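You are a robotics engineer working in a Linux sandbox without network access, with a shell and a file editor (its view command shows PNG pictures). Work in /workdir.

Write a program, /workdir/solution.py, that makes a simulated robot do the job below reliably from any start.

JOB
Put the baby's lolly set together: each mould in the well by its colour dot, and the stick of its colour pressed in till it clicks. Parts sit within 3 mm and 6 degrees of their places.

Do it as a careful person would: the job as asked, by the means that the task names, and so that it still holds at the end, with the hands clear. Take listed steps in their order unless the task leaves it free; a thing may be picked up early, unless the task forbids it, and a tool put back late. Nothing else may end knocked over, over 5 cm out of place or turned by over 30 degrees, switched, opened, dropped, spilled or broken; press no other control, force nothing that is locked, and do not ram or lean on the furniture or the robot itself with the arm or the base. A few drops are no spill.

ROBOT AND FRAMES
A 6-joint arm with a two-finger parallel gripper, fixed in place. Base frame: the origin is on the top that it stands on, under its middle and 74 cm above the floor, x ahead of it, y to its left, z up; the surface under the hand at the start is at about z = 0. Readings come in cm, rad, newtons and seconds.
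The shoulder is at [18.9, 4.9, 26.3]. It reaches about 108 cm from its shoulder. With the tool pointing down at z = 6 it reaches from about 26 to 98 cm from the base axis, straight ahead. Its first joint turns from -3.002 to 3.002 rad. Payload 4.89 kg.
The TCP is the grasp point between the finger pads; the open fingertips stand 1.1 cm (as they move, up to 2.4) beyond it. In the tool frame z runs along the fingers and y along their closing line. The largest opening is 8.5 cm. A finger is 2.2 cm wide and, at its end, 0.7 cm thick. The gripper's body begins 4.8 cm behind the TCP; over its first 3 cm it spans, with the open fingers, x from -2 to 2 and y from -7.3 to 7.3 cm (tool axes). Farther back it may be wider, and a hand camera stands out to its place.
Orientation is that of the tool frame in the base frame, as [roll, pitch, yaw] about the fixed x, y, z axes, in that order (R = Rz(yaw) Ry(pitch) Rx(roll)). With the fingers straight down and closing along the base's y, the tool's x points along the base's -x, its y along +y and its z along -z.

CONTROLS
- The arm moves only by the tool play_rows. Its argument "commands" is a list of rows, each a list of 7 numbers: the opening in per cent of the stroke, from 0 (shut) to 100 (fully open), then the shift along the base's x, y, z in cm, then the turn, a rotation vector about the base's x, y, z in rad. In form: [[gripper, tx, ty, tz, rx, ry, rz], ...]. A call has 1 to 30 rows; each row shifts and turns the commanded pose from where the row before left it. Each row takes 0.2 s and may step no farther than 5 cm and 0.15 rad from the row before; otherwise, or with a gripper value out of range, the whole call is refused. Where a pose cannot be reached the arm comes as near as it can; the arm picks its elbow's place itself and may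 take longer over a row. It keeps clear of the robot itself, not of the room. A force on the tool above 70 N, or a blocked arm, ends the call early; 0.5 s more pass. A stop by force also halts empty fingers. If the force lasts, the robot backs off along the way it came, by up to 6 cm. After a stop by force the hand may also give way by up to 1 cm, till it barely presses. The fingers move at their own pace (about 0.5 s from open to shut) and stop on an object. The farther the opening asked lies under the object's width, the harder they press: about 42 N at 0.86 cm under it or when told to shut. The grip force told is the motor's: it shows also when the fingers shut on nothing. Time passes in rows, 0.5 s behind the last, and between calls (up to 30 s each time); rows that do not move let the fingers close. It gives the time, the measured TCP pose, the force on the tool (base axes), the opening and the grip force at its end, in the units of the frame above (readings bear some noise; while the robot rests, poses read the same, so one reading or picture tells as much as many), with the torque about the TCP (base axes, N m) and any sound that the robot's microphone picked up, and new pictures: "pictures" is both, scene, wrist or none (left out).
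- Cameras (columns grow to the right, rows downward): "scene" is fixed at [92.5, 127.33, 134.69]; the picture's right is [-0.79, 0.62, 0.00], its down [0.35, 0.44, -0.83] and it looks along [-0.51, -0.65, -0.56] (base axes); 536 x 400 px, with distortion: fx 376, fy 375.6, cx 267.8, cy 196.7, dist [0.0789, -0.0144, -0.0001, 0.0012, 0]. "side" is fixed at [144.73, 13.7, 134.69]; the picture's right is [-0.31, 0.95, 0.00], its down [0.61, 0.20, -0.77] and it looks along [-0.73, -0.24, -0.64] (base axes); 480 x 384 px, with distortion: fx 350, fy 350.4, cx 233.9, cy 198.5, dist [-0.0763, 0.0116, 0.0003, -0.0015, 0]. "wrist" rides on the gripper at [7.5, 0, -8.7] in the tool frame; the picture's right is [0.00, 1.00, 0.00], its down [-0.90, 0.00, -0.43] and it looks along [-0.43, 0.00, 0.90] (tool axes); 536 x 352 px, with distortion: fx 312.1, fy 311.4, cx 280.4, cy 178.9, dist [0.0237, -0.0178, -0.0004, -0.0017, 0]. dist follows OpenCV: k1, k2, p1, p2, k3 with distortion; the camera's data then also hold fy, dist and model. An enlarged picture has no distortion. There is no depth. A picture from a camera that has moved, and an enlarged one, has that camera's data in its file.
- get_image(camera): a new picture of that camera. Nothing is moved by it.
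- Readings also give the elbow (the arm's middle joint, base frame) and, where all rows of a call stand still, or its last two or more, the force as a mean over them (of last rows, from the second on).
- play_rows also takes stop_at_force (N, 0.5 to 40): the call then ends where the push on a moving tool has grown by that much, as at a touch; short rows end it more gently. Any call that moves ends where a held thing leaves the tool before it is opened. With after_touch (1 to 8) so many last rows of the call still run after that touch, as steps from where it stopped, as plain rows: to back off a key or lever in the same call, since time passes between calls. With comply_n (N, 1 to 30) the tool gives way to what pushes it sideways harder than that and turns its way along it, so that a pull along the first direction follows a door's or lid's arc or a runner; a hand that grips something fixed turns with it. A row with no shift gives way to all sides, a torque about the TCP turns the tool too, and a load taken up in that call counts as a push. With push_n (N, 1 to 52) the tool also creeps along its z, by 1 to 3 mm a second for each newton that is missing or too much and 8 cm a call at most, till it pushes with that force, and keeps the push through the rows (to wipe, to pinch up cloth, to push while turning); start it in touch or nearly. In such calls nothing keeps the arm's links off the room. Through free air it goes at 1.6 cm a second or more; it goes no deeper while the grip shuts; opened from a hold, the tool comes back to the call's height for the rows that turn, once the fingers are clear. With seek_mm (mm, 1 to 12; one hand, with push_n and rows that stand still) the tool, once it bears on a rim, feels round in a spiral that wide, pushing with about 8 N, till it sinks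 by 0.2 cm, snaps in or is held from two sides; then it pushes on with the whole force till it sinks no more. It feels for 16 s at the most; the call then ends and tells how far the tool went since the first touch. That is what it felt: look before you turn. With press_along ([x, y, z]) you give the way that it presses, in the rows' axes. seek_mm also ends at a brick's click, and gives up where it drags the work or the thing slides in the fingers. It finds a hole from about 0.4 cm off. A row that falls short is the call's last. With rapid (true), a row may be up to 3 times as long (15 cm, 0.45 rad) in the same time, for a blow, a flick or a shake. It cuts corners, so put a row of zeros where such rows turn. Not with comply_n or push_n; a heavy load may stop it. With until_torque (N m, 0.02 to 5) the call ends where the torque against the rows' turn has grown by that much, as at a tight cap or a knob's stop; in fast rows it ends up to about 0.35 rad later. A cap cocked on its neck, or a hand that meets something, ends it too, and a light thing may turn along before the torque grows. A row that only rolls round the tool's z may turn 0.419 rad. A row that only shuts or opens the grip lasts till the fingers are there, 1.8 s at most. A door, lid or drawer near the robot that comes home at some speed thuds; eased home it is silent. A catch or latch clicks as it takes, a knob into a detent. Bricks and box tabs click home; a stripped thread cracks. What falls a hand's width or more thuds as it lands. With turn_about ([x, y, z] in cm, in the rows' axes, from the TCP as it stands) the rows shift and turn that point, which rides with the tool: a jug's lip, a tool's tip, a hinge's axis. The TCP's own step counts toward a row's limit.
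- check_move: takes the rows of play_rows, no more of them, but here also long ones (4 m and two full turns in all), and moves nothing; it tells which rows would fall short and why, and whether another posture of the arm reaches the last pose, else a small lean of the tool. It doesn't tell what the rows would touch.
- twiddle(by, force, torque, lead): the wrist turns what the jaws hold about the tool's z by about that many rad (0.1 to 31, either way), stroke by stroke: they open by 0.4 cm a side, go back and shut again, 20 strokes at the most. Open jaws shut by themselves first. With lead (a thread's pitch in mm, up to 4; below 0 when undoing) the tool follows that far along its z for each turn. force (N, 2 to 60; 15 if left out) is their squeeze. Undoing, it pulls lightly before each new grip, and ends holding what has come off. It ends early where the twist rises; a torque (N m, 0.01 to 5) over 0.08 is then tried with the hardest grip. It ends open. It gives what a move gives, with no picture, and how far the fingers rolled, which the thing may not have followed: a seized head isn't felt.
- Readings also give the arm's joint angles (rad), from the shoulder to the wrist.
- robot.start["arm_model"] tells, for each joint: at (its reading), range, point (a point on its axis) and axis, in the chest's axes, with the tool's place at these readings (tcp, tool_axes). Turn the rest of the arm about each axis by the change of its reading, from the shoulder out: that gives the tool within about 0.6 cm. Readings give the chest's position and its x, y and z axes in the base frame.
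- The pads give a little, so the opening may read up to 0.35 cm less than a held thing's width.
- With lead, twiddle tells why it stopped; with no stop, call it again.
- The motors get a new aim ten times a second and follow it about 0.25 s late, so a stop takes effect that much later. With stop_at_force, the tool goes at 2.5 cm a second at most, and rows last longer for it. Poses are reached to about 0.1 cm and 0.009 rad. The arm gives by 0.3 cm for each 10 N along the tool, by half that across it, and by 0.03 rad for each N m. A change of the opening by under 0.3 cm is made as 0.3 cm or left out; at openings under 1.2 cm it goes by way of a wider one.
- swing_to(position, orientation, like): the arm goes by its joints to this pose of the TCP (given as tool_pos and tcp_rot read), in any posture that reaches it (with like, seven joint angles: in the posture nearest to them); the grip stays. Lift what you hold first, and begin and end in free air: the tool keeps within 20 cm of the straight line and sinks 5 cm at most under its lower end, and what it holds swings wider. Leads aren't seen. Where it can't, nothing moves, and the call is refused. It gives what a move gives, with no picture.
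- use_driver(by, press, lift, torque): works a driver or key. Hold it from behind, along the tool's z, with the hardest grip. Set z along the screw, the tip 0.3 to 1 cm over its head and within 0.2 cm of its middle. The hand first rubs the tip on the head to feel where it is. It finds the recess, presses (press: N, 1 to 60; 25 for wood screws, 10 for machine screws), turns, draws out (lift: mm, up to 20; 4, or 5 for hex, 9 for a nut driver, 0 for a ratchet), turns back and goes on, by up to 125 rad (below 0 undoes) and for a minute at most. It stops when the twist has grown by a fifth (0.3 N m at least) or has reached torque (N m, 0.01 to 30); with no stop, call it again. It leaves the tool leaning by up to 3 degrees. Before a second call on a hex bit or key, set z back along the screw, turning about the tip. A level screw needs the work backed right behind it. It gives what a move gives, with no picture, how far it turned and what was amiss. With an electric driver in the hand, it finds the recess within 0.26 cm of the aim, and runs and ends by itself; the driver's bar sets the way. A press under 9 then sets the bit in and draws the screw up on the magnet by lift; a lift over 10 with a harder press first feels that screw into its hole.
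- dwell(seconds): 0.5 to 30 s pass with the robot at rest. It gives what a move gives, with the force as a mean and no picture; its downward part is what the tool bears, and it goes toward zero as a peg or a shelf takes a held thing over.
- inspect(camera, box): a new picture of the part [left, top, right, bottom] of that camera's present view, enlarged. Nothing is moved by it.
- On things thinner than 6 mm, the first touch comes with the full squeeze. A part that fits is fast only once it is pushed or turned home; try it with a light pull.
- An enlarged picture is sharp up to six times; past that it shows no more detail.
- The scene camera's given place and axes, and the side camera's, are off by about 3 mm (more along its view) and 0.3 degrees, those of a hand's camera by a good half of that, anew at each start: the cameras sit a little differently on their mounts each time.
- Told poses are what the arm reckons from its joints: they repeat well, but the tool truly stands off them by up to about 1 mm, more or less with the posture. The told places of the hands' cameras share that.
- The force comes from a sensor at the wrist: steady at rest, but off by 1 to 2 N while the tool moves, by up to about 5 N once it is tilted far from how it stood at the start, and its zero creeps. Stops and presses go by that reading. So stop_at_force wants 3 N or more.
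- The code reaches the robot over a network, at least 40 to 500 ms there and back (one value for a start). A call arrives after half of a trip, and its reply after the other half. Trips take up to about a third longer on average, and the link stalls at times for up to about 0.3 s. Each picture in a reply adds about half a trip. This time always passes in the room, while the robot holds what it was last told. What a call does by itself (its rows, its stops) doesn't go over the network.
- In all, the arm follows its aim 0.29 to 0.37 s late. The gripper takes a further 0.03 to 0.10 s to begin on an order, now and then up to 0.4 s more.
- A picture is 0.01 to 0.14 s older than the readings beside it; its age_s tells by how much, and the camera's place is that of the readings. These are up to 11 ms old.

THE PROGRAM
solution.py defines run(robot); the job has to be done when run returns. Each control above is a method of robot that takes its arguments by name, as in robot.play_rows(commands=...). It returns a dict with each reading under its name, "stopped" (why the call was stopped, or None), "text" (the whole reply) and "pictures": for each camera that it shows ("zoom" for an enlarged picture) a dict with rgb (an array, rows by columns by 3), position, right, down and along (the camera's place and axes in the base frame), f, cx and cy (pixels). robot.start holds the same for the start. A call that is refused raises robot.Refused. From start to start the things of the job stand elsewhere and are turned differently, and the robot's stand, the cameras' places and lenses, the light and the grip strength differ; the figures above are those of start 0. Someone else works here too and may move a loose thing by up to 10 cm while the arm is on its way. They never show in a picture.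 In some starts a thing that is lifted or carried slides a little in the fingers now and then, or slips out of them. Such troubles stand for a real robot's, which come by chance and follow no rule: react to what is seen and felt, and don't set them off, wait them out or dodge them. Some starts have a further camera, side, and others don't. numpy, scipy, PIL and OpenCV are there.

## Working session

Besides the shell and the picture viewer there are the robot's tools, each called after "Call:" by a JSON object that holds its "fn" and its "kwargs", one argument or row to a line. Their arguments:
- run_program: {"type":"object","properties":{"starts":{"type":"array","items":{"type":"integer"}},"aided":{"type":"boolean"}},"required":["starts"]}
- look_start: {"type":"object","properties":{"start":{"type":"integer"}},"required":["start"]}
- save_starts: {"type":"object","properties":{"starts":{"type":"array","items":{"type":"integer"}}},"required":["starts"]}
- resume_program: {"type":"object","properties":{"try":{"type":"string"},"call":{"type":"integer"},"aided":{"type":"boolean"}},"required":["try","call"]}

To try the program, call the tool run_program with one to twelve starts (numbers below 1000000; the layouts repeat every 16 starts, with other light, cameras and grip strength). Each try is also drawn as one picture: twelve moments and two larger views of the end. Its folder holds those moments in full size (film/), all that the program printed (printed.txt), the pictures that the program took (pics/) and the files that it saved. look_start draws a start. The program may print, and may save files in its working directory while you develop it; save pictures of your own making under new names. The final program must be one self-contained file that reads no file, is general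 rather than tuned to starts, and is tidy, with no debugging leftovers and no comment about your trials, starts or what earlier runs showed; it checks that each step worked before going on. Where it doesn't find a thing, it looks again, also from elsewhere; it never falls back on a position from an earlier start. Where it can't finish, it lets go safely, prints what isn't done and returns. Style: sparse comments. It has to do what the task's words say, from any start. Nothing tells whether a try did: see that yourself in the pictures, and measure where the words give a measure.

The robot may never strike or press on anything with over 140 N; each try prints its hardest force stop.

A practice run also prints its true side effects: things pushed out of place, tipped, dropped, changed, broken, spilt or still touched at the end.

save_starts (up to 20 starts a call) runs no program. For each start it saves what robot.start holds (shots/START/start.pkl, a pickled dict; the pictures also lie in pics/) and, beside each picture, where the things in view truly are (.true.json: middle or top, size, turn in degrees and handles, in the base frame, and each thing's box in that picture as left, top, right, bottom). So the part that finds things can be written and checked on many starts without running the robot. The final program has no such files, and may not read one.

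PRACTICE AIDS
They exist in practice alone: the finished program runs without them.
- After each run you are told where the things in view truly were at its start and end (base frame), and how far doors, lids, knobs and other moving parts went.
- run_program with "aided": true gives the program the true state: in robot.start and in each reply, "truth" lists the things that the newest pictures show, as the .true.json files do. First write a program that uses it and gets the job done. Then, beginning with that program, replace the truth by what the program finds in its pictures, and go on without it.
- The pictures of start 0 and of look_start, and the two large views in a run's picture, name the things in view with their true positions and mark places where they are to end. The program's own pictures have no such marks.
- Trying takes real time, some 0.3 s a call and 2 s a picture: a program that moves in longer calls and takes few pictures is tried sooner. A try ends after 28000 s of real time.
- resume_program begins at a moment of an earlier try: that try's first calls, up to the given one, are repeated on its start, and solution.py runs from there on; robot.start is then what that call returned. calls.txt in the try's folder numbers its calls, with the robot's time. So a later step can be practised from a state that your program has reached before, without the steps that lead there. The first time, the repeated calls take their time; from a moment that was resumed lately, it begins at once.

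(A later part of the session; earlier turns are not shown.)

```bash
cd /workdir && sed -n 1,480p solution.py
```

```text
"""Put the lolly set together: each mould into the well at its dot, then its stick till it clicks.

Lengths are in cm. A part's pose is a 4 x 4 matrix; its origin lies in the plane where stick and
mould meet, with z towards the handle and y along the oval's long axis.
"""
import itertools
from collections import namedtuple

import cv2
import numpy as np
from scipy.ndimage import gaussian_filter1d, map_coordinates
from scipy.optimize import least_squares
from scipy.spatial import ConvexHull
from scipy.spatial.transform import Rotation

UP = np.array([0.0, 0.0, 1.0])
CAMERA = np.array([7.5, 0.0, -8.7])
CAMERA_TILT = 0.444
STROKE = 8.5
PAD = 1.15

STAND_TOP = 3.6
PITCH = 5.8
DOT_OFFSET = 3.9
DOT_RADIUS = 0.85
SEAT = 7.0
MOULD_HEIGHT = 6.2
BLADE = 4.6
HANDLE_TOP = 3.57
CAP = 0.38
TRAY_FLOOR = 0.4
RACK_TOP = 5.6
LEAFLET_LENGTH, LEAFLET_DEPTH, LEAFLET_HEIGHT = 42.0, 19.3, 26.5

# hue, its tolerance, saturation that is surely the colour, saturation that may be
COLOURS = {'red': (0, 17, 0.36, 0.22), 'yellow': (48, 14, 0.46, 0.42), 'green': (114, 30, 0.29, 0.22),
           'blue': (217, 18, 0.38, 0.2), 'purple': (278, 38, 0.24, 0.1)}
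# Edges are sought in these channels, which make less of light and shade than of colour.
TONE = np.array([[0.22, 0.22, 0.22], [0.71, -0.71, 0], [0.41, 0.41, -0.82]])


class Trouble(Exception):
    pass


def wrap(angle):
    return (angle + np.pi) % (2 * np.pi) - np.pi


def turn(axis, angle):
    return Rotation.from_euler(axis, angle).as_matrix()


def pose(place, axes=None):
    out = np.eye(4)
    out[:3, 3] = place
    if axes is not None:
        out[:3, :3] = axes
    return out


def carry(frame, points):
    return np.asarray(points, float) @ frame[:3, :3].T + frame[:3, 3]


def difference(start, end):
    """Shift and rotation vector that lead from one pose to another."""
    return np.r_[end[:3, 3] - start[:3, 3], Rotation.from_matrix(end[:3, :3] @ start[:3, :3].T).as_rotvec()]


def heading(vector):
    return float(np.arctan2(vector[1], vector[0]))


def tilt(frame):
    return float(np.arccos(np.clip(frame[2, 2], -1, 1)))


def oval(a, b, z, n=36):
    t = np.arange(n) * 2 * np.pi / n
    return np.c_[a * np.cos(t), b * np.sin(t), np.full(n, z)]


def block(xs, ys, zs):
    return np.array(list(itertools.product(xs, ys, zs)), float)


def handle_shape(a=0.58, b=1.29, r=0.46):
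    ball = block(*[(0, 0.45, 1)] * 3)
    ball = ball[ball.max(1) == 1]
    ball *= r / np.linalg.norm(ball, axis=1)[:, None]
    corner = np.vstack([ball + [a - r, b - r, HANDLE_TOP - r], ball[ball[:, 2] == 0] + [a - r, b - r, CAP]])
    return np.vstack([corner * sign for sign in block((-1, 1), (-1, 1), (1,))])


def mould_shape(depth):
    share = depth / MOULD_HEIGHT
    return [np.vstack([oval(1.37, 2.02, 0), oval(1.37 - 0.21 * share, 2.02 - 0.29 * share, -depth)])]


# A shape is a list of convex pieces.
MOULD = mould_shape(MOULD_HEIGHT)
MOULD_TOP = mould_shape(SEAT - STAND_TOP)
STICK_TOP = [np.vstack([oval(1.78, 2.43, 0), oval(1.78, 2.43, CAP)]), handle_shape()]
STICK = STICK_TOP + [np.vstack([oval(1.03, 1.71, 0), oval(1.03, 1.71, -0.57)]),
                     np.vstack([oval(0.155, 0.6, 0, 12), oval(0.155, 0.6, -4.2, 12), oval(0.1, 0.33, -BLADE, 12)])]
LOLLY = STICK_TOP + MOULD_TOP
MOUTH = oval(1.17, 1.82, 0)
DOT = [oval(DOT_RADIUS, DOT_RADIUS, 0)]
WELL = [oval(1.55, 2.2, STAND_TOP - SEAT)]
TABLE = [block((-300, 300), (-300, 300), (-50, 0))]
STAND = [block((-14.75, 14.75), (-7.85, 1.65), (-STAND_TOP, 0))]
RACK = [block((-3.6, 3.6), (-2.8, 2.8), (-RACK_TOP, 0))]
LEAFLET = [np.vstack([block((-1, 1), (-1, 1), (0,)), block((-1, 1), (0,), (2,))])
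           * [LEAFLET_LENGTH, LEAFLET_DEPTH, LEAFLET_HEIGHT] / 2]


def fingertip(width):
    """How far the fingertips stand beyond the TCP."""
    return float(np.sqrt(5.715 ** 2 - (width / 2 - 0.6) ** 2) - 3.315)


def finger_shape(width):
    y, z = width / 2, fingertip(width)
    pad = np.vstack([block((-1.1, 1.1), (y, y + 0.75), (z,)), block((-1.1, 1.1), (y, y + 1.5), (z - 3.8,))])
    link = np.vstack([block((-1.4, 1.4), (y + 0.5, y + 1.9), (z - 3.2,)),
                      block((-1.95, 1.95), (y + 0.25, y + 3.6), (z - 4.8, z - 6.5))])
    knuckle = np.vstack([block((-1.95, 1.95), (y + 1, y + 3.6), (z - 4.8, z - 6.5)),
                         block((-2, 2), (5.4 + y / 4,), (-5.2, -7))])
    return [piece * [1, side, 1] for piece in (pad, link, knuckle) for side in (-1, 1)]


def colour_maps(rgb):
    """For each colour: 2 where it surely is, 1 where it may be and joins on to that, else 0."""
    image = cv2.GaussianBlur(rgb.astype(np.float32), (0, 0), 0.8) / 255
    hue, sat, val = cv2.split(cv2.cvtColor(image, cv2.COLOR_RGB2HSV))
    maps = {}
    for name, (middle, spread, sure, maybe) in COLOURS.items():
        fits = (np.abs((hue - middle + 180) % 360 - 180) < spread) & (sat * val > 0.035)
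        strength = sat
        if name == 'green':
            strength = 1 - image[..., 2] / (image[..., 1] + 1e-3)
        if name == 'yellow':
            strength = sat + np.clip(val - 0.8, 0, 0.16)
        core = fits & (strength > sure) & (sat * val > 0.08)
        _, regions = cv2.connectedComponents((fits & (strength > maybe)).astype(np.uint8))
        seeds = np.bincount(regions[core], minlength=regions.max() + 1)
        seeds[0] = 0
        maps[name] = (seeds >= 6)[regions] * (1 + core.astype(np.uint8))
    return maps


def sample(image, pixels, order=1):
    at = [pixels[..., 1], pixels[..., 0]]
    if image.ndim == 2:
        return map_coordinates(image, at, float, order, 'nearest')
    return np.stack([map_coordinates(image[..., k], at, float, order, 'nearest') for k in range(3)], -1)


def grow(mask, pixels):
    return cv2.dilate(mask, cv2.getStructuringElement(cv2.MORPH_ELLIPSE, (2 * pixels + 1,) * 2))


class View:
    """A wrist picture as a pinhole view; mount is the correction of the camera's told place."""

    def __init__(self, picture, tool, width, mount):
        self.f = float(picture['f'])
        self.centre = np.array([picture['cx'], picture['cy']], float)
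        self.rgb = np.ascontiguousarray(picture['rgb'])
        if picture.get('dist') is not None:
            ideal = np.array([[self.f, 0, self.centre[0]], [0, self.f, self.centre[1]], [0, 0, 1]])
            real = ideal.copy()
            real[1, 1] = picture.get('fy', self.f)
            maps = cv2.initUndistortRectifyMap(real, np.array(picture['dist'], float), None, ideal,
                                               self.rgb.shape[1::-1], cv2.CV_32FC1)
            self.rgb = cv2.remap(self.rgb, *maps, cv2.INTER_CUBIC, borderMode=cv2.BORDER_REPLICATE)
        self.told = pose(picture['position'], np.array([picture[k] for k in ('right', 'down', 'along')]).T)
        self.tool = tool
        self.remount(mount)
        self.fingers = grow(self.draw(finger_shape(width), tool), round(self.f / 150))
        self.maps = colour_maps(self.rgb)
        self.tone = np.float32(self.rgb @ TONE.T)

    def remount(self, mount):
        frame = self.told @ pose(mount[:3], Rotation.from_rotvec(mount[3:]).as_matrix())
        self.axes, self.place = frame[:3, :3], frame[:3, 3]

    def project(self, points):
        local = (np.asarray(points, float) - self.place) @ self.axes
        return self.centre + self.f * local[..., :2] / np.maximum(local[..., 2:], 0.5)

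    def ray(self, pixels):
        flat = (np.asarray(pixels, float) - self.centre) / self.f
        return np.concatenate([flat, np.ones_like(flat[..., :1])], -1) @ self.axes.T

    def on_level(self, pixels, z):
        ray = self.ray(pixels)
        return self.place + ray * (z - self.place[2]) / np.minimum(ray[..., 2:], -0.05)

    def lookup(self, image, pixels, outside):
        u, v = np.round(pixels).astype(int).T
        inside = (u >= 2) & (v >= 2) & (u < image.shape[1] - 2) & (v < image.shape[0] - 2)
        return np.where(inside, image[v * inside, u * inside], outside)

    def shows(self, point):
        return not self.lookup(self.fingers, self.project([point]), 1)[0]

    def draw(self, shape, frame):
        mask = np.zeros(self.rgb.shape[:2], np.uint8)
        for piece in shape:
            corners = np.clip(self.project(carry(frame, piece)), -4000, 4000)
            cv2.fillConvexPoly(mask, cv2.convexHull(np.int32(corners * 8)), 1, shift=3)
        return mask

    def blobs(self, colour):
        contours, _ = cv2.findContours(self.maps[colour], cv2.RETR_EXTERNAL, cv2.CHAIN_APPROX_NONE)
        return [contour[:, 0] for contour in contours if cv2.contourArea(contour) > 20]

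    def step_at(self, pixels, normals):
        """Where exactly, along the normals, the colour steps near these pixels; and by how much."""
        profile = sample(self.tone, pixels[:, None] + normals[:, None] * np.arange(-3, 3.1, 0.5)[:, None])
        outer = profile[:, -2:].mean(1)
        step = profile[:, :2].mean(1) - outer
        size = np.linalg.norm(step, axis=1) + 1e-6
        share = np.clip(np.einsum('ijk,ik->ij', profile - outer[:, None], step) / size[:, None] ** 2, 0, 1)
        return share.sum(1) * 0.5 - 3.25, size

    def outline(self, shape, frame):
        """Points of a shape that lie on its outline in the picture, and the outward normals there."""
        hulls = []
        for piece in shape:
            flat = self.project(carry(frame, piece))
            ring = cv2.convexHull(flat.astype(np.float32), returnPoints=False)[:, 0]
            sides = flat[np.roll(ring, -1)] - flat[ring]
            lengths = np.linalg.norm(sides, axis=1) + 1e-9
            normals = sides[:, ::-1] * [1, -1] / lengths[:, None]
            hulls.append((piece[ring], lengths, normals, (normals * flat[ring]).sum(1)))
        spacing = max(2.0, max(lengths.sum() for _, lengths, _, _ in hulls) / 70)
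        found = []
        for corners, lengths, normals, _ in hulls:
            run = np.r_[0, np.cumsum(lengths)]
            at = np.interp(np.arange(0, run[-1] - 0.01, spacing), run, np.arange(len(run)))
            k, share = at.astype(int), at[:, None] % 1
            found.append(np.c_[corners[k] * (1 - share) + np.roll(corners, -1, 0)[k] * share, normals[k]])
        points, normals = np.hsplit(np.vstack(found), [3])
        outside = self.project(carry(frame, points)) + 2 * normals
        free = np.all([(outside @ n.T - offsets).max(1) > 1.5 for _, _, n, offsets in hulls], 0)
        return points[free], normals[free]


# Points of a part, the normals of its outline there, the pixels where they show and their weights
Marks = namedtuple('Marks', 'points normals pixels weights')
Fit = namedtuple('Fit', 'pose score')

# How far edges are sought, round by round
NEAR = (0.5, 0.35, 0.25, 0.15, 0.15)
FAR = (1.6, 1.2, 0.9, 0.6, 0.35, 0.25, 0.15, 0.15)
# How freely a part shifts and turns in a fit
ON_LEVEL = [3, 3, 0.15, 0.002, 0.002, 2]
SEATED = [3, 3, 0.02, 0.002, 0.002, 2]
LOOSE = [3, 3, 1, 0.3, 0.3, 1]
IN_HAND = [0.7, 0.1, 0.7, 0.015, 0.3, 0.015]


class Sighting:
    """What a view shows of one colour, leaving out the fingers, other colours and the known things."""

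    def __init__(self, view, colour, known=()):
        self.view, self.map = view, view.maps[colour]
        self.cover = view.fingers | self.in_front(colour)
        for thing in known:
            self.cover |= grow(view.draw(*thing), round(view.f / 150))

    def in_front(self, colour):
        return np.any([levels > 1 for name, levels in self.view.maps.items() if name != colour], 0)

    def scale(self, frame):
        return self.view.f / np.linalg.norm(frame[:3, 3] - self.view.place)

    def trace(self, points, normals, frame, reach):
        """Look along the normals for the step from the part's colour to something else."""
        view, pixels = self.view, self.view.project(carry(frame, points))
        free = (view.lookup(self.cover, pixels + 3 * normals, 1)
                | view.lookup(self.cover, pixels - 2 * normals, 1)) == 0
        points, normals, pixels = points[free], normals[free], pixels[free]
        stride = max(0.5, reach / 16)
        count, gap = int(reach / stride) + 1, int(np.ceil(2 / stride))
        offsets = np.arange(-count - gap, count + gap + 1) * stride
        across = pixels[:, None] + normals[:, None] * offsets[:, None]
        colour, level, hidden = sample(view.tone, across), sample(self.map, across), sample(self.cover, across, 0)
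        inner, outer, offsets = slice(0, -2 * gap), slice(2 * gap, None), offsets[gap:-gap]
        slope = np.linalg.norm(gaussian_filter1d(colour, max(0.7, 1 / stride), axis=1, order=1), axis=2)[:, gap:-gap]
        merit = (np.tanh(slope / min(1, stride) / 20) * (1 - hidden[:, inner]) * (1 - 0.3 * (offsets / reach) ** 2)
                 * np.interp(level[:, inner], [0, 1, 2], [0.55, 0.85, 1])
                 * np.interp(level[:, outer], [0, 1, 2], [1, 0.7, 0.15]))
        pixels = pixels + normals * offsets[merit.argmax(1), None]
        rest, size = view.step_at(pixels, normals)
        good = ((size > 10) & (sample(self.map, pixels + 3 * normals) < 1.9)
                & (view.lookup(self.cover, pixels + 3 * normals, 1) == 0))
        return Marks(points, normals, pixels + normals * rest[:, None], good * min(1, 30 / (len(good) + 1)))

    def mouth(self, frame):
        """The near side of a mould's mouth, where its dark inside meets the rim."""
        view, eye = self.view, carry(np.linalg.inv(frame), self.view.place)
        facing = MOUTH / (MOUTH.max(0) ** 2 + 1e-9)
        near = facing @ eye > 0.5 * np.linalg.norm(facing, axis=1) * np.linalg.norm(eye[:2])
        rim = MOUTH[near]
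        outward = rim / np.linalg.norm(rim, axis=1)[:, None]
        pixels = view.project(carry(frame, rim[:, None] + outward[:, None] * np.arange(-0.6, 0.6, 0.02)[:, None]))
        solid = cv2.erode(np.uint8((self.map > 0) & (view.fingers == 0)), np.ones((5, 5), np.uint8))
        rise = gaussian_filter1d(sample(view.rgb, pixels).max(2), 2, axis=1, order=1) * sample(solid, pixels, 0)
        ring = view.project(carry(frame, MOUTH))
        tangents = (np.roll(ring, 1, 0) - np.roll(ring, -1, 0))[near]
        normals = tangents[:, ::-1] * [1, -1] / np.linalg.norm(tangents, axis=1)[:, None]
        clear = eye[2] > 0.3 * np.linalg.norm(eye) and self.scale(frame) > 12
        return Marks(rim, normals, pixels[np.arange(len(rim)), rise.argmax(1)], (rise.max(1) > 1.5) * float(clear))

    def tip(self, frame, reach):
        """The end of a stick's blade, which tells most about its slant."""
        ends = self.view.project(carry(frame, [[0, 0, 0], [0, 0, -BLADE]]))
        way = (ends[1] - ends[0]) / np.linalg.norm(ends[1] - ends[0])
        point = STICK[-1][np.argmax(self.view.project(carry(frame, STICK[-1])) @ way)]
        marks = self.trace(point[None], way[None], frame, reach)
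        clear = (self.view.project(carry(frame, STICK_TOP[0])) @ way).max() < ends[1] @ way - 6
        return marks._replace(weights=marks.weights * 8 * clear)

    def marks(self, shape, frame, reach):
        pixels = max(2.5, reach * self.scale(frame))
        found = [self.trace(*self.view.outline(shape, frame), frame, pixels)]
        if shape is STICK:
            found.append(self.tip(frame, 2 * pixels))
        if (shape is MOULD or shape is MOULD_TOP) and reach < 0.4:
            found.append(self.mouth(frame))
        return Marks(*map(np.concatenate, zip(*found)))

    def errors(self, marks, frame):
        """How far the marks lie beyond the outline, in pixels, and the slopes of that with the pose."""
        view, solid = self.view, carry(frame, marks.points)
        local = (solid - view.place) @ view.axes
        depth = np.maximum(local[:, 2:], 0.5)
        slope = np.c_[marks.normals, -(marks.normals * local[:, :2] / depth).sum(1)] @ view.axes.T * view.f / depth
        return (((marks.pixels - view.project(solid)) * marks.normals).sum(1),
                np.c_[slope, np.cross(solid - frame[:3, 3], slope)])

    def agreement(self, shape, frame):
        """The share of the outline that shows as an edge, less if the colour does not fill it."""
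        scale = self.scale(frame)
        marks = self.trace(*self.view.outline(shape, frame), frame, max(3, 0.3 * scale))
        inside = self.map[(self.view.draw(shape, frame) > 0) & (self.cover == 0)]
        if len(marks.points) < 10 or len(inside) < 20:
            return None
        near = np.abs(self.errors(marks, frame)[0]) < max(1.3, 0.1 * scale)
        return float(np.mean(near & (marks.weights > 0)) * min(1, 2 * np.mean(inside > 0)))


class HeldSighting(Sighting):
    def in_front(self, colour):
        return 0

    def agreement(self, shape, frame):
        """Only the edges across the way that a held part can slide count; sheen often hides the others."""
        marks = self.marks(shape, frame, 0.3)
        if len(marks.points) < 10:
            return None
        near = np.abs(self.errors(marks, frame)[0]) < 0.1 * self.scale(frame)
        return float(np.average(near & (marks.weights > 0), weights=0.05 + marks.normals[:, 1] ** 2))


def fit(sightings, shape, start, slack, reaches, axes=np.eye(3)):
    """The pose whose outlines match best; slack is its give from start, in shift and turn about the axes."""
    basis = np.kron(np.eye(2), axes)
    stiffness = np.diag(1 / np.asarray(slack, float) ** 2)
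    frame = start
    for reach in reaches:
        traced = [(s, s.marks(shape, frame, reach), s.scale(frame)) for s in sightings]
        for narrow in (0.6, 0.4, 0.25):
            normal, pull = stiffness.copy(), -stiffness @ basis.T @ difference(start, frame)
            for s, marks, scale in traced:
                error, slope = s.errors(marks, frame)
                slope = slope @ basis
                weight = (marks.weights / max(0.5, 0.04 * scale) ** 2
                          / (1 + (error / max(1.5, 2 * narrow * reach * scale)) ** 2) ** 2)
                normal += slope.T @ (slope * weight[:, None])
                pull += slope.T @ (weight * error)
            step = np.linalg.solve(normal + np.diag([1, 1, 1, 20, 20, 20]), pull)
            step = basis @ step / max(1, np.linalg.norm(step[:3]) / reach, np.linalg.norm(step[3:]) / 0.2)
            frame = pose(frame[:3, 3] + step[:3], Rotation.from_rotvec(step[3:]).as_matrix() @ frame[:3, :3])
    scores = [score for score in (s.agreement(shape, frame) for s in sightings) if score is not None]
    return Fit(frame, float(np.mean(scores)) if scores else 0.0)


def measure(views, colour, shape, start, slack, known=()):
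    """Fit a part close to where it is thought to be and, if that is not convincing, farther afield."""
    sightings = [Sighting(view, colour, known) for view in views]
    near = fit(sightings, shape, start, slack, NEAR)
    if near.score > 0.9:
        return near
    far = fit(sightings, shape, start, slack, FAR)
    return far if far.score > near.score + 0.03 else near


def refit(views, colour, shape, start, known):
    """Fit a resting part: on its level or, if that is clearly worse, free to rise and tilt."""
    level = measure(views, colour, shape, start, SEATED if shape is MOULD_TOP or shape is LOLLY else ON_LEVEL, known)
    if level.score > 0.82:
        return level
    loose = measure(views, colour, shape, start, LOOSE, known)
    return loose if loose.score > level.score + 0.1 and loose.pose[2, 3] > start[2, 3] - 0.5 else level


def measure_held(view, colour, shape, before, known):
    """Fit a part that may have slid or swung between the pads."""
    sightings, pivot = [HeldSighting(view, colour, known)], view.tool @ pose([0, 0, PAD])
    best = fit(sightings, shape, before, IN_HAND, NEAR, view.tool[:3, :3])
    for along, angle, reaches in itertools.product((0, 0.8), (0, 0.3, -0.3), (FAR, NEAR)):
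        if best.score > (0.92 if shape is STICK else 0.8):
            break
        start = pivot @ pose([0, 0, along], turn('y', angle)) @ np.linalg.inv(pivot) @ before
        result = fit(sightings, shape, start, IN_HAND, reaches, view.tool[:3, :3])
        best = result if result.score > best.score + 0.07 else best
    unmoved = Fit(before, sightings[0].agreement(shape, before) or 0.0)
    return best if best.score > min(0.9, unmoved.score + 0.1) else unmoved


def dots_in(view):
    """Round spots of a dot's size at the level of the stand's top."""
    spots = []
    for colour in COLOURS:
        cover = Sighting(view, colour).cover
        for blob in view.blobs(colour):
            line = gaussian_filter1d(blob.astype(float), 1.5, axis=0, mode='wrap')
            along = np.roll(line, -2, 0) - np.roll(line, 2, 0)
            normals = along[:, ::-1] * [-1, 1] / (np.linalg.norm(along, axis=1)[:, None] + 1e-9)
            line += 0.25 * normals
            rest, size = view.step_at(line, normals)
            edge = (line + normals * rest[:, None])[(size > 14) & (view.lookup(cover, line + 3 * normals, 1) == 0)]
            if len(edge) < 12:
                continue
            rim = view.on_level(edge, STAND_TOP)[:, :2]
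            mean = rim.mean(0)
            x, y, c = np.linalg.lstsq(np.c_[2 * (rim - mean), np.ones(len(rim))], ((rim - mean) ** 2).sum(1), None)[0]
            radii = np.linalg.norm(rim - mean - [x, y], axis=1)
            if abs(radii.mean() - DOT_RADIUS) < 0.13 and radii.std() < 0.05 and np.hypot(x, y) < 0.35:
                spots.append((colour, np.r_[mean + [x, y], STAND_TOP]))
    return spots


FIRST_AXIS = np.array([6.0, 0.0])
WRIST = 24.2
WRIST_OFFSET = 13.4
WRIST_JOINT = [np.vstack([oval(5, 5, z, 12) for z in (-18, 5)])]
FLIP = np.diag([1.0, -1.0, -1.0])


def attitude(bearing, lean):
    """Tool axes with the camera towards a bearing and the wrist leaning that way."""
    return turn('z', bearing) @ turn('y', lean) @ FLIP


def shifted(frame, by):
    return pose(by) @ frame


def backed(tool, by):
    return tool @ pose([0, 0, -by])


def wrist_of(tool):
    return backed(tool, WRIST)[:2, 3] - FIRST_AXIS


def drawn_in(tool, by):
    return shifted(tool, np.r_[-by * wrist_of(tool) / np.linalg.norm(wrist_of(tool)), 0])


def winding(tool):
    """The first joint's angle, and the camera's bearing from it; the last joint's stops lie about 0 and 2 pi."""
    wrist = wrist_of(tool)
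    first = heading(wrist) - np.arcsin(min(1, WRIST_OFFSET / np.linalg.norm(wrist)))
```

```bash
cd /workdir && sed -n 481,900p solution.py
```

```text
    return first, (heading(tool[:3, 1]) + np.pi / 2 - first) % (2 * np.pi)


def wrist_joint(tool):
    """The frame of the joint at the forearm's end, with z along its axis."""
    axis = turn('z', winding(tool)[0])[:, 1]
    link = np.cross(tool[:3, 2], axis)
    link /= np.linalg.norm(link)
    return pose(backed(tool, WRIST)[:3, 3] - 10 * link, np.c_[link, np.cross(axis, link), axis])


def sampled(curve, step, swing):
    """Poses along a curve, without its start, no farther apart than step and swing."""
    count = 1
    for _ in range(12):
        poses = [curve(share) for share in np.linspace(0, 1, count + 1)]
        gaps = np.array([difference(a, b) for a, b in zip(poses, poses[1:])])
        excess = max(np.linalg.norm(gaps[:, :3], axis=1).max() / step,
                     np.linalg.norm(gaps[:, 3:], axis=1).max() / swing)
        middle = np.abs(difference(poses[0], curve(0.5))[3:]).sum() if count == 1 else 0
        if excess <= 1 and middle < 1:
            return poses[1:]
        count = max(count + 1, int(np.ceil(count * excess)))
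    raise Trouble('no smooth way')


def line(start, end, step=4.0, swing=0.13):
    gap = difference(start, end)
    return sampled(lambda share: pose(start[:3, 3] + share * gap[:3],
                                      Rotation.from_rotvec(share * gap[3:]).as_matrix() @ start[:3, :3]), step, swing)


def sweep(start, end, step=4.0, swing=0.13):
    """Like line, but turning the way that the last joint allows, with the wrist kept off the robot's body."""
    first, last = sum(winding(start)), sum(winding(end))
    base = turn('z', -first) @ start[:3, :3]
    lean = Rotation.from_matrix(turn('z', -last) @ end[:3, :3] @ base.T).as_rotvec()
    radii = [min(36, np.linalg.norm(wrist_of(tool))) for tool in (start, end)]

    def curve(share):
        tool = pose(start[:3, 3] + share * (end[:3, 3] - start[:3, 3]),
                    turn('z', first + share * (last - first)) @ Rotation.from_rotvec(share * lean).as_matrix() @ base)
        wrist = wrist_of(tool)
        least = np.interp(share, [0, 0.3, 0.7, 1], [radii[0], 36, 36, radii[1]])
        return shifted(tool, np.r_[wrist * max(0, least / np.linalg.norm(wrist) - 1), 0])

    return sampled(curve, step, swing)


def hand_shape(width):
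    y, z = width / 2, fingertip(width)
    link = np.vstack([block((-1.4, 1.4), (y, y + 2), (z - 3.6,)), block((-2, 2), (y, 6.4 + y / 4), (-6.2, -8.5))])
    camera = np.vstack([block((6.3, 10), (-1.5, 1.5), (-11.8, -8.1)), block((3.5,), (-1, 1), (-14, -11))])
    return finger_shape(width)[:2] + [link, link * [1, -1, 1], camera, block((-2, 2), (-4, 4), (-7.8, -4.8)),
                                      np.vstack([oval(4, 4, -7.8, 12), oval(4.3, 4.3, -19, 12)]),
                                      np.vstack([oval(6, 6, -19, 12), oval(6, 6, -31, 12)])]


def solids(shape, frame=np.eye(4)):
    return [(points, ConvexHull(points).equations) for points in (carry(frame, piece) for piece in shape)]


def beyond(points, faces):
    return (points @ faces[:, :3].T + faces[:, 3]).min(0).max()


def clearance(hand, tools, obstacles, enough=4.0):
    """The least gap between the hand or the wrist, in any of these poses of the tool, and the obstacles."""
    least = enough
    for shape, frames in ((hand, tools), (WRIST_JOINT, map(wrist_joint, tools))):
        pieces, whole = solids(shape), np.vstack(shape)
        for frame in frames:
            placed, inverse = carry(frame, whole), np.linalg.inv(frame)
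            for points, faces in obstacles:
                if beyond(placed, faces) < least:
                    local = carry(inverse, points)
                    least = min(least, *(max(beyond(local, own), beyond(carry(frame, piece), faces))
                                         for piece, own in pieces))
    return least


class Arm:
    def __init__(self, robot):
        self.robot = robot
        self.state = robot.start
        self.aim = self.tool
        self.opening = min(STROKE, self.width)
        self.heard = ''

    @property
    def tool(self):
        return pose(self.state['tool_pos'], Rotation.from_euler('xyz', self.state['tcp_rot']).as_matrix())

    @property
    def width(self):
        return float(self.state['grip_width'])

    @property
    def force(self):
        return np.array(self.state['contact_force'], float)

    def rows(self, poses):
        poses = [pose(frame[:3, 3].round(2), frame[:3, :3]) for frame in [self.aim] + poses]
        return [[100 * self.opening / STROKE, *difference(a, b).tolist()] for a, b in zip(poses, poses[1:])]

    def reaches(self, poses):
        try:
            return 'every row is in reach' in self.robot.check_move(commands=self.rows(poses))['text']
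        except self.robot.Refused:
            return False

    def follow(self, poses, **options):
        """Play a path; false if the arm was stopped or fell short on the way."""
        for k in range(0, len(poses), 30):
            self.state = self.robot.play_rows(commands=self.rows(poses[k:k + 30]), **options)
            self.heard += self.state['text'].partition('heard:')[2].partition('\n')[0]
            self.aim = poses[k:k + 30][-1]
            lag = np.linalg.norm(difference(self.aim, self.tool)[:3])
            if self.state['stopped'] or lag > 0.45 + 0.04 * np.linalg.norm(self.force):
                self.aim = self.tool
                return False
        return True

    def slide(self, goal, step=4.0, **options):
        return self.follow(line(self.aim, goal, step), **options)

    def grip(self, opening):
        self.opening = float(opening)
        self.follow([self.aim] * 3)

    def clasp(self, width, squeeze):
        """Shut on a thing of this width, and tighten while the hold is weak."""
        self.grip(width - squeeze)
        while self.state['grasp_force'] < 12 and self.width > width - 0.25 and self.opening > width - 0.8:
            self.grip(self.opening - 0.31)

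    def settle(self):
        """In free air, draw the reckoned aim towards where the tool stands."""
        gap = difference(self.aim, self.tool) * 0.3
        self.aim = pose(self.aim[:3, 3] + gap[:3], Rotation.from_rotvec(gap[3:]).as_matrix() @ self.aim[:3, :3])


def row_frame(spots, slots):
    """The stand's frame through its dots: origin at the middle one, x along the row."""
    steps = PITCH * np.array([slots[colour] for colour, _ in spots], float)
    points = np.array([point for _, point in spots])
    axes = turn('z', heading((steps - steps.mean()) @ points))
    frame = pose(points.mean(0) - steps.mean() * axes[:, 0], axes)
    return frame, np.linalg.norm(points - carry(frame, np.outer(steps, [1, 0, 0])), axis=1).max()


def well_contrast(views, frame):
    """How much darker it is where a stand in this frame has its wells than between them."""
    points = carry(frame, [[k * PITCH / 2, -DOT_OFFSET, 0] for k in range(-4, 5)])
    steps = []
    for view in views:
        light = view.lookup(np.where(view.fingers, np.nan, view.rgb.min(2)), view.project(points), np.nan)
        steps.extend(np.diff(light) * [1, -1, 1, -1, 1, -1, 1, -1])
    return np.nansum(steps)


def find_stand(views):
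    """The stand's frame, with y from the wells to the dots, and each colour's place along the row."""
    spots = [spot for view in views for spot in dots_in(view)]
    for (one, p), (other, q) in itertools.combinations(spots, 2):
        if one == other or abs(np.linalg.norm(q - p) - PITCH) > 0.4:
            continue
        slots, row = {}, []
        for colour, point in spots:
            k = round((point - p) @ (q - p) / np.sum((q - p) ** 2))
            if abs(k) <= 4 and np.linalg.norm(point - p - k * (q - p)) < 0.5 + 0.3 * abs(k):
                slots[colour] = k
                row.append((colour, point))
        middle = min(slots.values()) + 2
        if sorted(k - middle for k in slots.values()) == [-2, -1, 0, 1, 2]:
            ways = [{colour: sign * (k - middle) for colour, k in slots.items()} for sign in (1, -1)]
            slots = max(ways, key=lambda way: well_contrast(views, row_frame(row, way)[0]))
            frame, error = row_frame(row, slots)
            if error < 0.8:
                return frame, slots
    return None


def stand_dots(spots, stand, slots, within):
    return [(colour, point) for colour, point in spots
            if np.linalg.norm(point - carry(stand, [slots[colour] * PITCH, 0, 0])) < within]


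def find_row(views, slots, tolerance):
    """The stand's frame from any three or more of its dots, or None."""
    spots = [spot for view in views for spot in dots_in(view)]
    rows = [stand_dots(spots, row_frame(pair, slots)[0], slots, 3 * tolerance)
            for pair in itertools.combinations(spots, 2) if pair[0][0] != pair[1][0]]
    for row in sorted(rows, key=len, reverse=True):
        if len(dict(row)) > 2 and row_frame(row, slots)[1] < tolerance:
            return row_frame(row, slots)[0]
    return None


def calibrate(views, stand, slots):
    """The camera's true seat on the hand, from the dots as several views show them; also what error is left."""
    seen = [(view, np.array([slots[colour] for colour, _ in spots]), view.project([point for _, point in spots]))
            for view in views for spots in [stand_dots(dots_in(view), stand, slots, 1.0)] if spots]

    def errors(x):
        along = PITCH * np.array([np.cos(x[8]), np.sin(x[8])])
        gaps = []
        for view, steps, pixels in seen:
            view.remount(x[:6])
            gaps.append((view.on_level(pixels, STAND_TOP)[:, :2] - x[6:8] - np.outer(steps, along)).ravel())
        return np.r_[x[:3] / 0.2, x[3:6] / 0.003, np.concatenate(gaps) / 0.05]

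    result = least_squares(errors, np.r_[np.zeros(6), stand[:2, 3], heading(stand[:, 0])], loss='soft_l1')
    return result.x[:6], 0.05 * np.abs(errors(result.x)[6:]).mean()


def find_leaflet(views):
    """The pose in which the leaflet's two faces lie on paper-white in all views."""
    grid = np.stack(np.meshgrid(np.arange(-20, 130.0), np.arange(-110, 110.0), indexing='ij'), -1)
    heights = np.linspace(1.5, LEAFLET_HEIGHT - 1, 7)
    votes = np.zeros((len(heights), *grid.shape[:2]))
    for view in views:
        light = cv2.morphologyEx(view.rgb.min(2), cv2.MORPH_CLOSE, np.ones((13, 13), np.uint8))
        pale = light > 1.35 * np.percentile(light[view.fingers == 0], 35)
        vote = np.where(view.fingers, 0, np.where(pale, 1, -3))
        for layer, z in zip(votes, heights):
            points = np.c_[grid.reshape(-1, 2), np.full(layer.size, z)]
            layer += view.lookup(vote, view.project(points), 0).reshape(layer.shape)
    best = Fit(None, 0)
    for yaw in np.radians(np.arange(0, 180, 3)):
        total = 0
        for layer, z in zip(votes, heights):
            half = LEAFLET_DEPTH / 2 * (1 - z / LEAFLET_HEIGHT)
            outline = block(np.linspace(-0.48, 0.48, 21) * LEAFLET_LENGTH, (-half, half), (0,)) @ turn('z', yaw).T
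            kernel = np.zeros((51, 51))
            np.add.at(kernel, tuple(np.round(outline[:, :2]).astype(int).T + 25), 1)
            total = total + cv2.filter2D(layer, -1, kernel, borderType=cv2.BORDER_CONSTANT)
        if total.max() > best.score:
            best = Fit(pose(np.r_[grid.reshape(-1, 2)[total.argmax()], 0], turn('z', yaw)), total.max())
    return best


Rest = namedtuple('Rest', 'shape pose bulk')
Find = namedtuple('Find', 'shape pose score')

# How a part may rest, and where the middle of what shows of it then is, in its own frame.
RESTS = {'mould': [Rest(MOULD, pose([0, 0, MOULD_HEIGHT + TRAY_FLOOR / 2]), [0, 0, -3]),
                   Rest(MOULD, pose([0, 0, MOULD_HEIGHT + STAND_TOP]), [0, 0, -3]),
                   Rest(MOULD, pose([0, 0, 1.45], turn('y', 1.54)), [0, 0, -3]),
                   Rest(MOULD, pose([0, 0, 1.37 + STAND_TOP], turn('y', 1.54)), [0, 0, -3]),
                   Rest(MOULD, pose([0, 0, 2.1], turn('x', 1.52)), [0, 0, -3])],
         'stick': [Rest(STICK_TOP, pose([0, 0, RACK_TOP]), [0, 0, 1]),
                   Rest(STICK, pose([0, 0, 1.75], turn('y', 1.9)), [0, 0, 0.3]),
                   Rest(STICK, pose([0, 0, 1.75 + STAND_TOP], turn('y', 1.9)), [0, 0, 0.3]),
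                   Rest(STICK, pose([0, 0, 1.75], turn('y', 1.22)), [0, 0, 0.3])]}


def find_parts(views, colour, rests, known=()):
    """Places where the views agree on a part of this colour, the likeliest first."""
    finds = []
    for rest in rests:
        level = carry(rest.pose, rest.bulk)[2]
        tried = []
        for view, blob in ((view, blob) for view in views for blob in view.blobs(colour)):
            spot = view.on_level(blob.mean(0), level)
            size = cv2.contourArea(blob) * (((spot - view.place) @ view.axes[:, 2]) / view.f) ** 2
            if not 4 < size < 50 or any(np.linalg.norm(spot - other) < 1.2 for other in tried):
                continue
            showing = [v for v in views if v.shows(spot)]
            hits = [v.lookup(grow(v.maps[colour], round(v.f / np.linalg.norm(spot - v.place))),
                             v.project([spot]), 0)[0] > 0 for v in showing]
            if not showing or np.mean(hits) < 0.6:
                continue
            tried.append(spot)
            fits = []
            for yaw in np.radians(range(0, 180, 60) if tilt(rest.pose) < 0.1 else range(0, 360, 40)):
                start = pose([0, 0, 0], turn('z', yaw)) @ rest.pose
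                start = shifted(start, spot - carry(start, rest.bulk))
                fits.append(measure(showing, colour, rest.shape, start, ON_LEVEL, known))
            best = max(fits, key=lambda result: result.score)
            if len(rests) > 1 and best.score > 0.25:
                best = refit(showing, colour, rest.shape, best.pose, known)
            finds.append(Find(rest.shape, best.pose, best.score))
    return sorted(finds, key=lambda find: -find.score)


SAFE = 12.5
SURVEY_HEIGHT = 42
FLIPS = (np.eye(4), pose([0, 0, 0], turn('z', np.pi)))
LEANS = np.radians((-105, -90, -70, -62, -55, -45, -35, -25, -12, 0, 12, 25, 32, 40, 48, 55, 62, 70, 90, 105))
ENGAGED = 2.8
ON_RIM = 0.25
PRESS_LIMIT = 19

# hold: height of the pads' grip; widths: across the faces and across the edges; lean: the best slant of the hand
Kind = namedtuple('Kind', 'body seated depth hold widths squeeze lean')
KINDS = {'mould': Kind(MOULD, MOULD_TOP, MOULD_HEIGHT, -0.75, (2.7, 4.0), 0.3, 0.0),
         'stick': Kind(STICK, LOLLY, BLADE, 2.3, (1.2, 2.6), 0.9, 0.44)}
Grasp = namedtuple('Grasp', 'tool width')


class Part:
    def __init__(self, colour, name):
        self.colour, self.name, self.kind = colour, name, KINDS[name]
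        self.pose = self.shape = self.rested = self.last_seen = None
        self.done = self.clicked = False

    def __str__(self):
        return f'{self.colour} {self.name}'

    @property
    def seated(self):
        return self.pose is not None and self.shape is self.kind.seated


def misfit(frame, place):
    """How far a part is shifted and turned from a place; half a turn makes no difference."""
    gaps = [difference(place @ flip, frame) for flip in FLIPS]
    return np.linalg.norm(gaps[0][:3]), min(np.linalg.norm(gap[3:]) for gap in gaps)


def upright(frame):
    return tilt(frame) < 0.5


def lowest(shape, frame):
    return carry(frame, np.vstack(shape))[:, 2].min()


def viewpoint(point, bearing, lean, distance):
    """The tool pose from which the camera sees a point a little above the fingers."""
    axes = attitude(bearing, lean)
    sight = axes @ [-np.sin(CAMERA_TILT - 0.15), 0, np.cos(CAMERA_TILT - 0.15)]
    return pose(point - distance * sight - axes @ CAMERA, axes)


def plausible(tool):
    return np.linalg.norm(wrist_of(tool)) > 24 and 0.1 < winding(tool)[1] < 2 * np.pi - 0.1


class Job:
    def __init__(self, robot):
        self.robot = robot
        self.arm = Arm(robot)
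        self.mount = np.zeros(6)
        self.stand = self.slots = None
        self.leaflet, self.holes = [], []
        self.parts = [Part(colour, name) for colour in COLOURS for name in KINDS]
        self.held = self.grip = self.errand = None

    # What is known

    def note(self, part, shape, frame):
        part.shape, part.pose, part.rested, part.last_seen = shape, frame, frame, frame[:3, 3]
        if shape is STICK_TOP and abs(frame[2, 3] - RACK_TOP) < 0.4 and tilt(frame) < 0.05:
            self.holes = [hole for hole in self.holes if misfit(hole, frame)[0] > 3] + [frame]

    def place(self, part):
        return self.stand @ pose([self.slots[part.colour] * PITCH, -DOT_OFFSET, SEAT - STAND_TOP])

    def within(self, part, frame, shift, angle):
        return bool(np.all(np.less(misfit(frame, self.place(part)), (shift, angle))))

    def twin(self, part):
        return next(other for other in self.parts if other.colour == part.colour and other is not part)

    def lookalikes(self, part, shape=None):
        """Known things of the part's colour, given the shape that it shows."""
        twin = self.twin(part)
        things = [(DOT, self.stand @ pose([self.slots[part.colour] * PITCH, 0, 0]))]
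        if shape is part.kind.seated or twin.seated:
            things.append((WELL, self.place(part)))
        if twin is self.held:
            things.append((twin.kind.body, self.arm.tool @ self.grip))
        elif twin.pose is not None and not (shape is part.kind.seated and twin.seated):
            things.append((twin.shape, twin.pose))
        return things

    def obstacles(self, part):
        things = [(TABLE, np.eye(4)), (STAND, self.stand)] + [(RACK, hole) for hole in self.holes]
        things += [(other.shape, other.pose) for other in self.parts if other is not part and other.pose is not None]
        return [solid for thing in things for solid in solids(*thing)]

    def outline(self):
        load = [carry(self.grip, piece) for piece in self.held.kind.body] if self.held else []
        return hand_shape(max(self.arm.opening, self.arm.width)) + load

    # Moving

    def raised(self, tool, level):
        return shifted(tool, UP * max(0, level - lowest(self.outline(), tool)))

    def route(self, start, goal, level, *pace):
        up, over = self.raised(start, level), self.raised(goal, level)
        return line(start, up, *pace) + sweep(up, over, *pace) + line(over, goal, *pace)

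    def attains(self, poses, level=SAFE):
        return self.arm.reaches(self.route(self.arm.aim, poses[0], level, 12, 0.45) + poses[1:])

    def way(self, goal, room=0.5):
        """A path above the parts and clear of the leaflet, or None."""
        start, outline = self.arm.aim, self.outline()
        if not plausible(goal) or clearance(outline, [goal], self.leaflet) < room:
            return None
        wanted = min(3.0, clearance(outline, [start, goal], self.leaflet) - 0.3)
        for level in (SAFE, SAFE + 6, SAFE + 12, LEAFLET_HEIGHT + 4):
            path = self.route(start, goal, level)
            if clearance(outline, path, self.leaflet) >= wanted and self.attains([goal], level):
                return path
        return None

    def go(self, goal, room=0.5):
        """Move to a pose if there is a way to it."""
        path = self.way(goal, room)
        if path:
            self.must(self.arm.follow(path))
            self.arm.settle()
        return bool(path)

    def travel(self, *goals):
```

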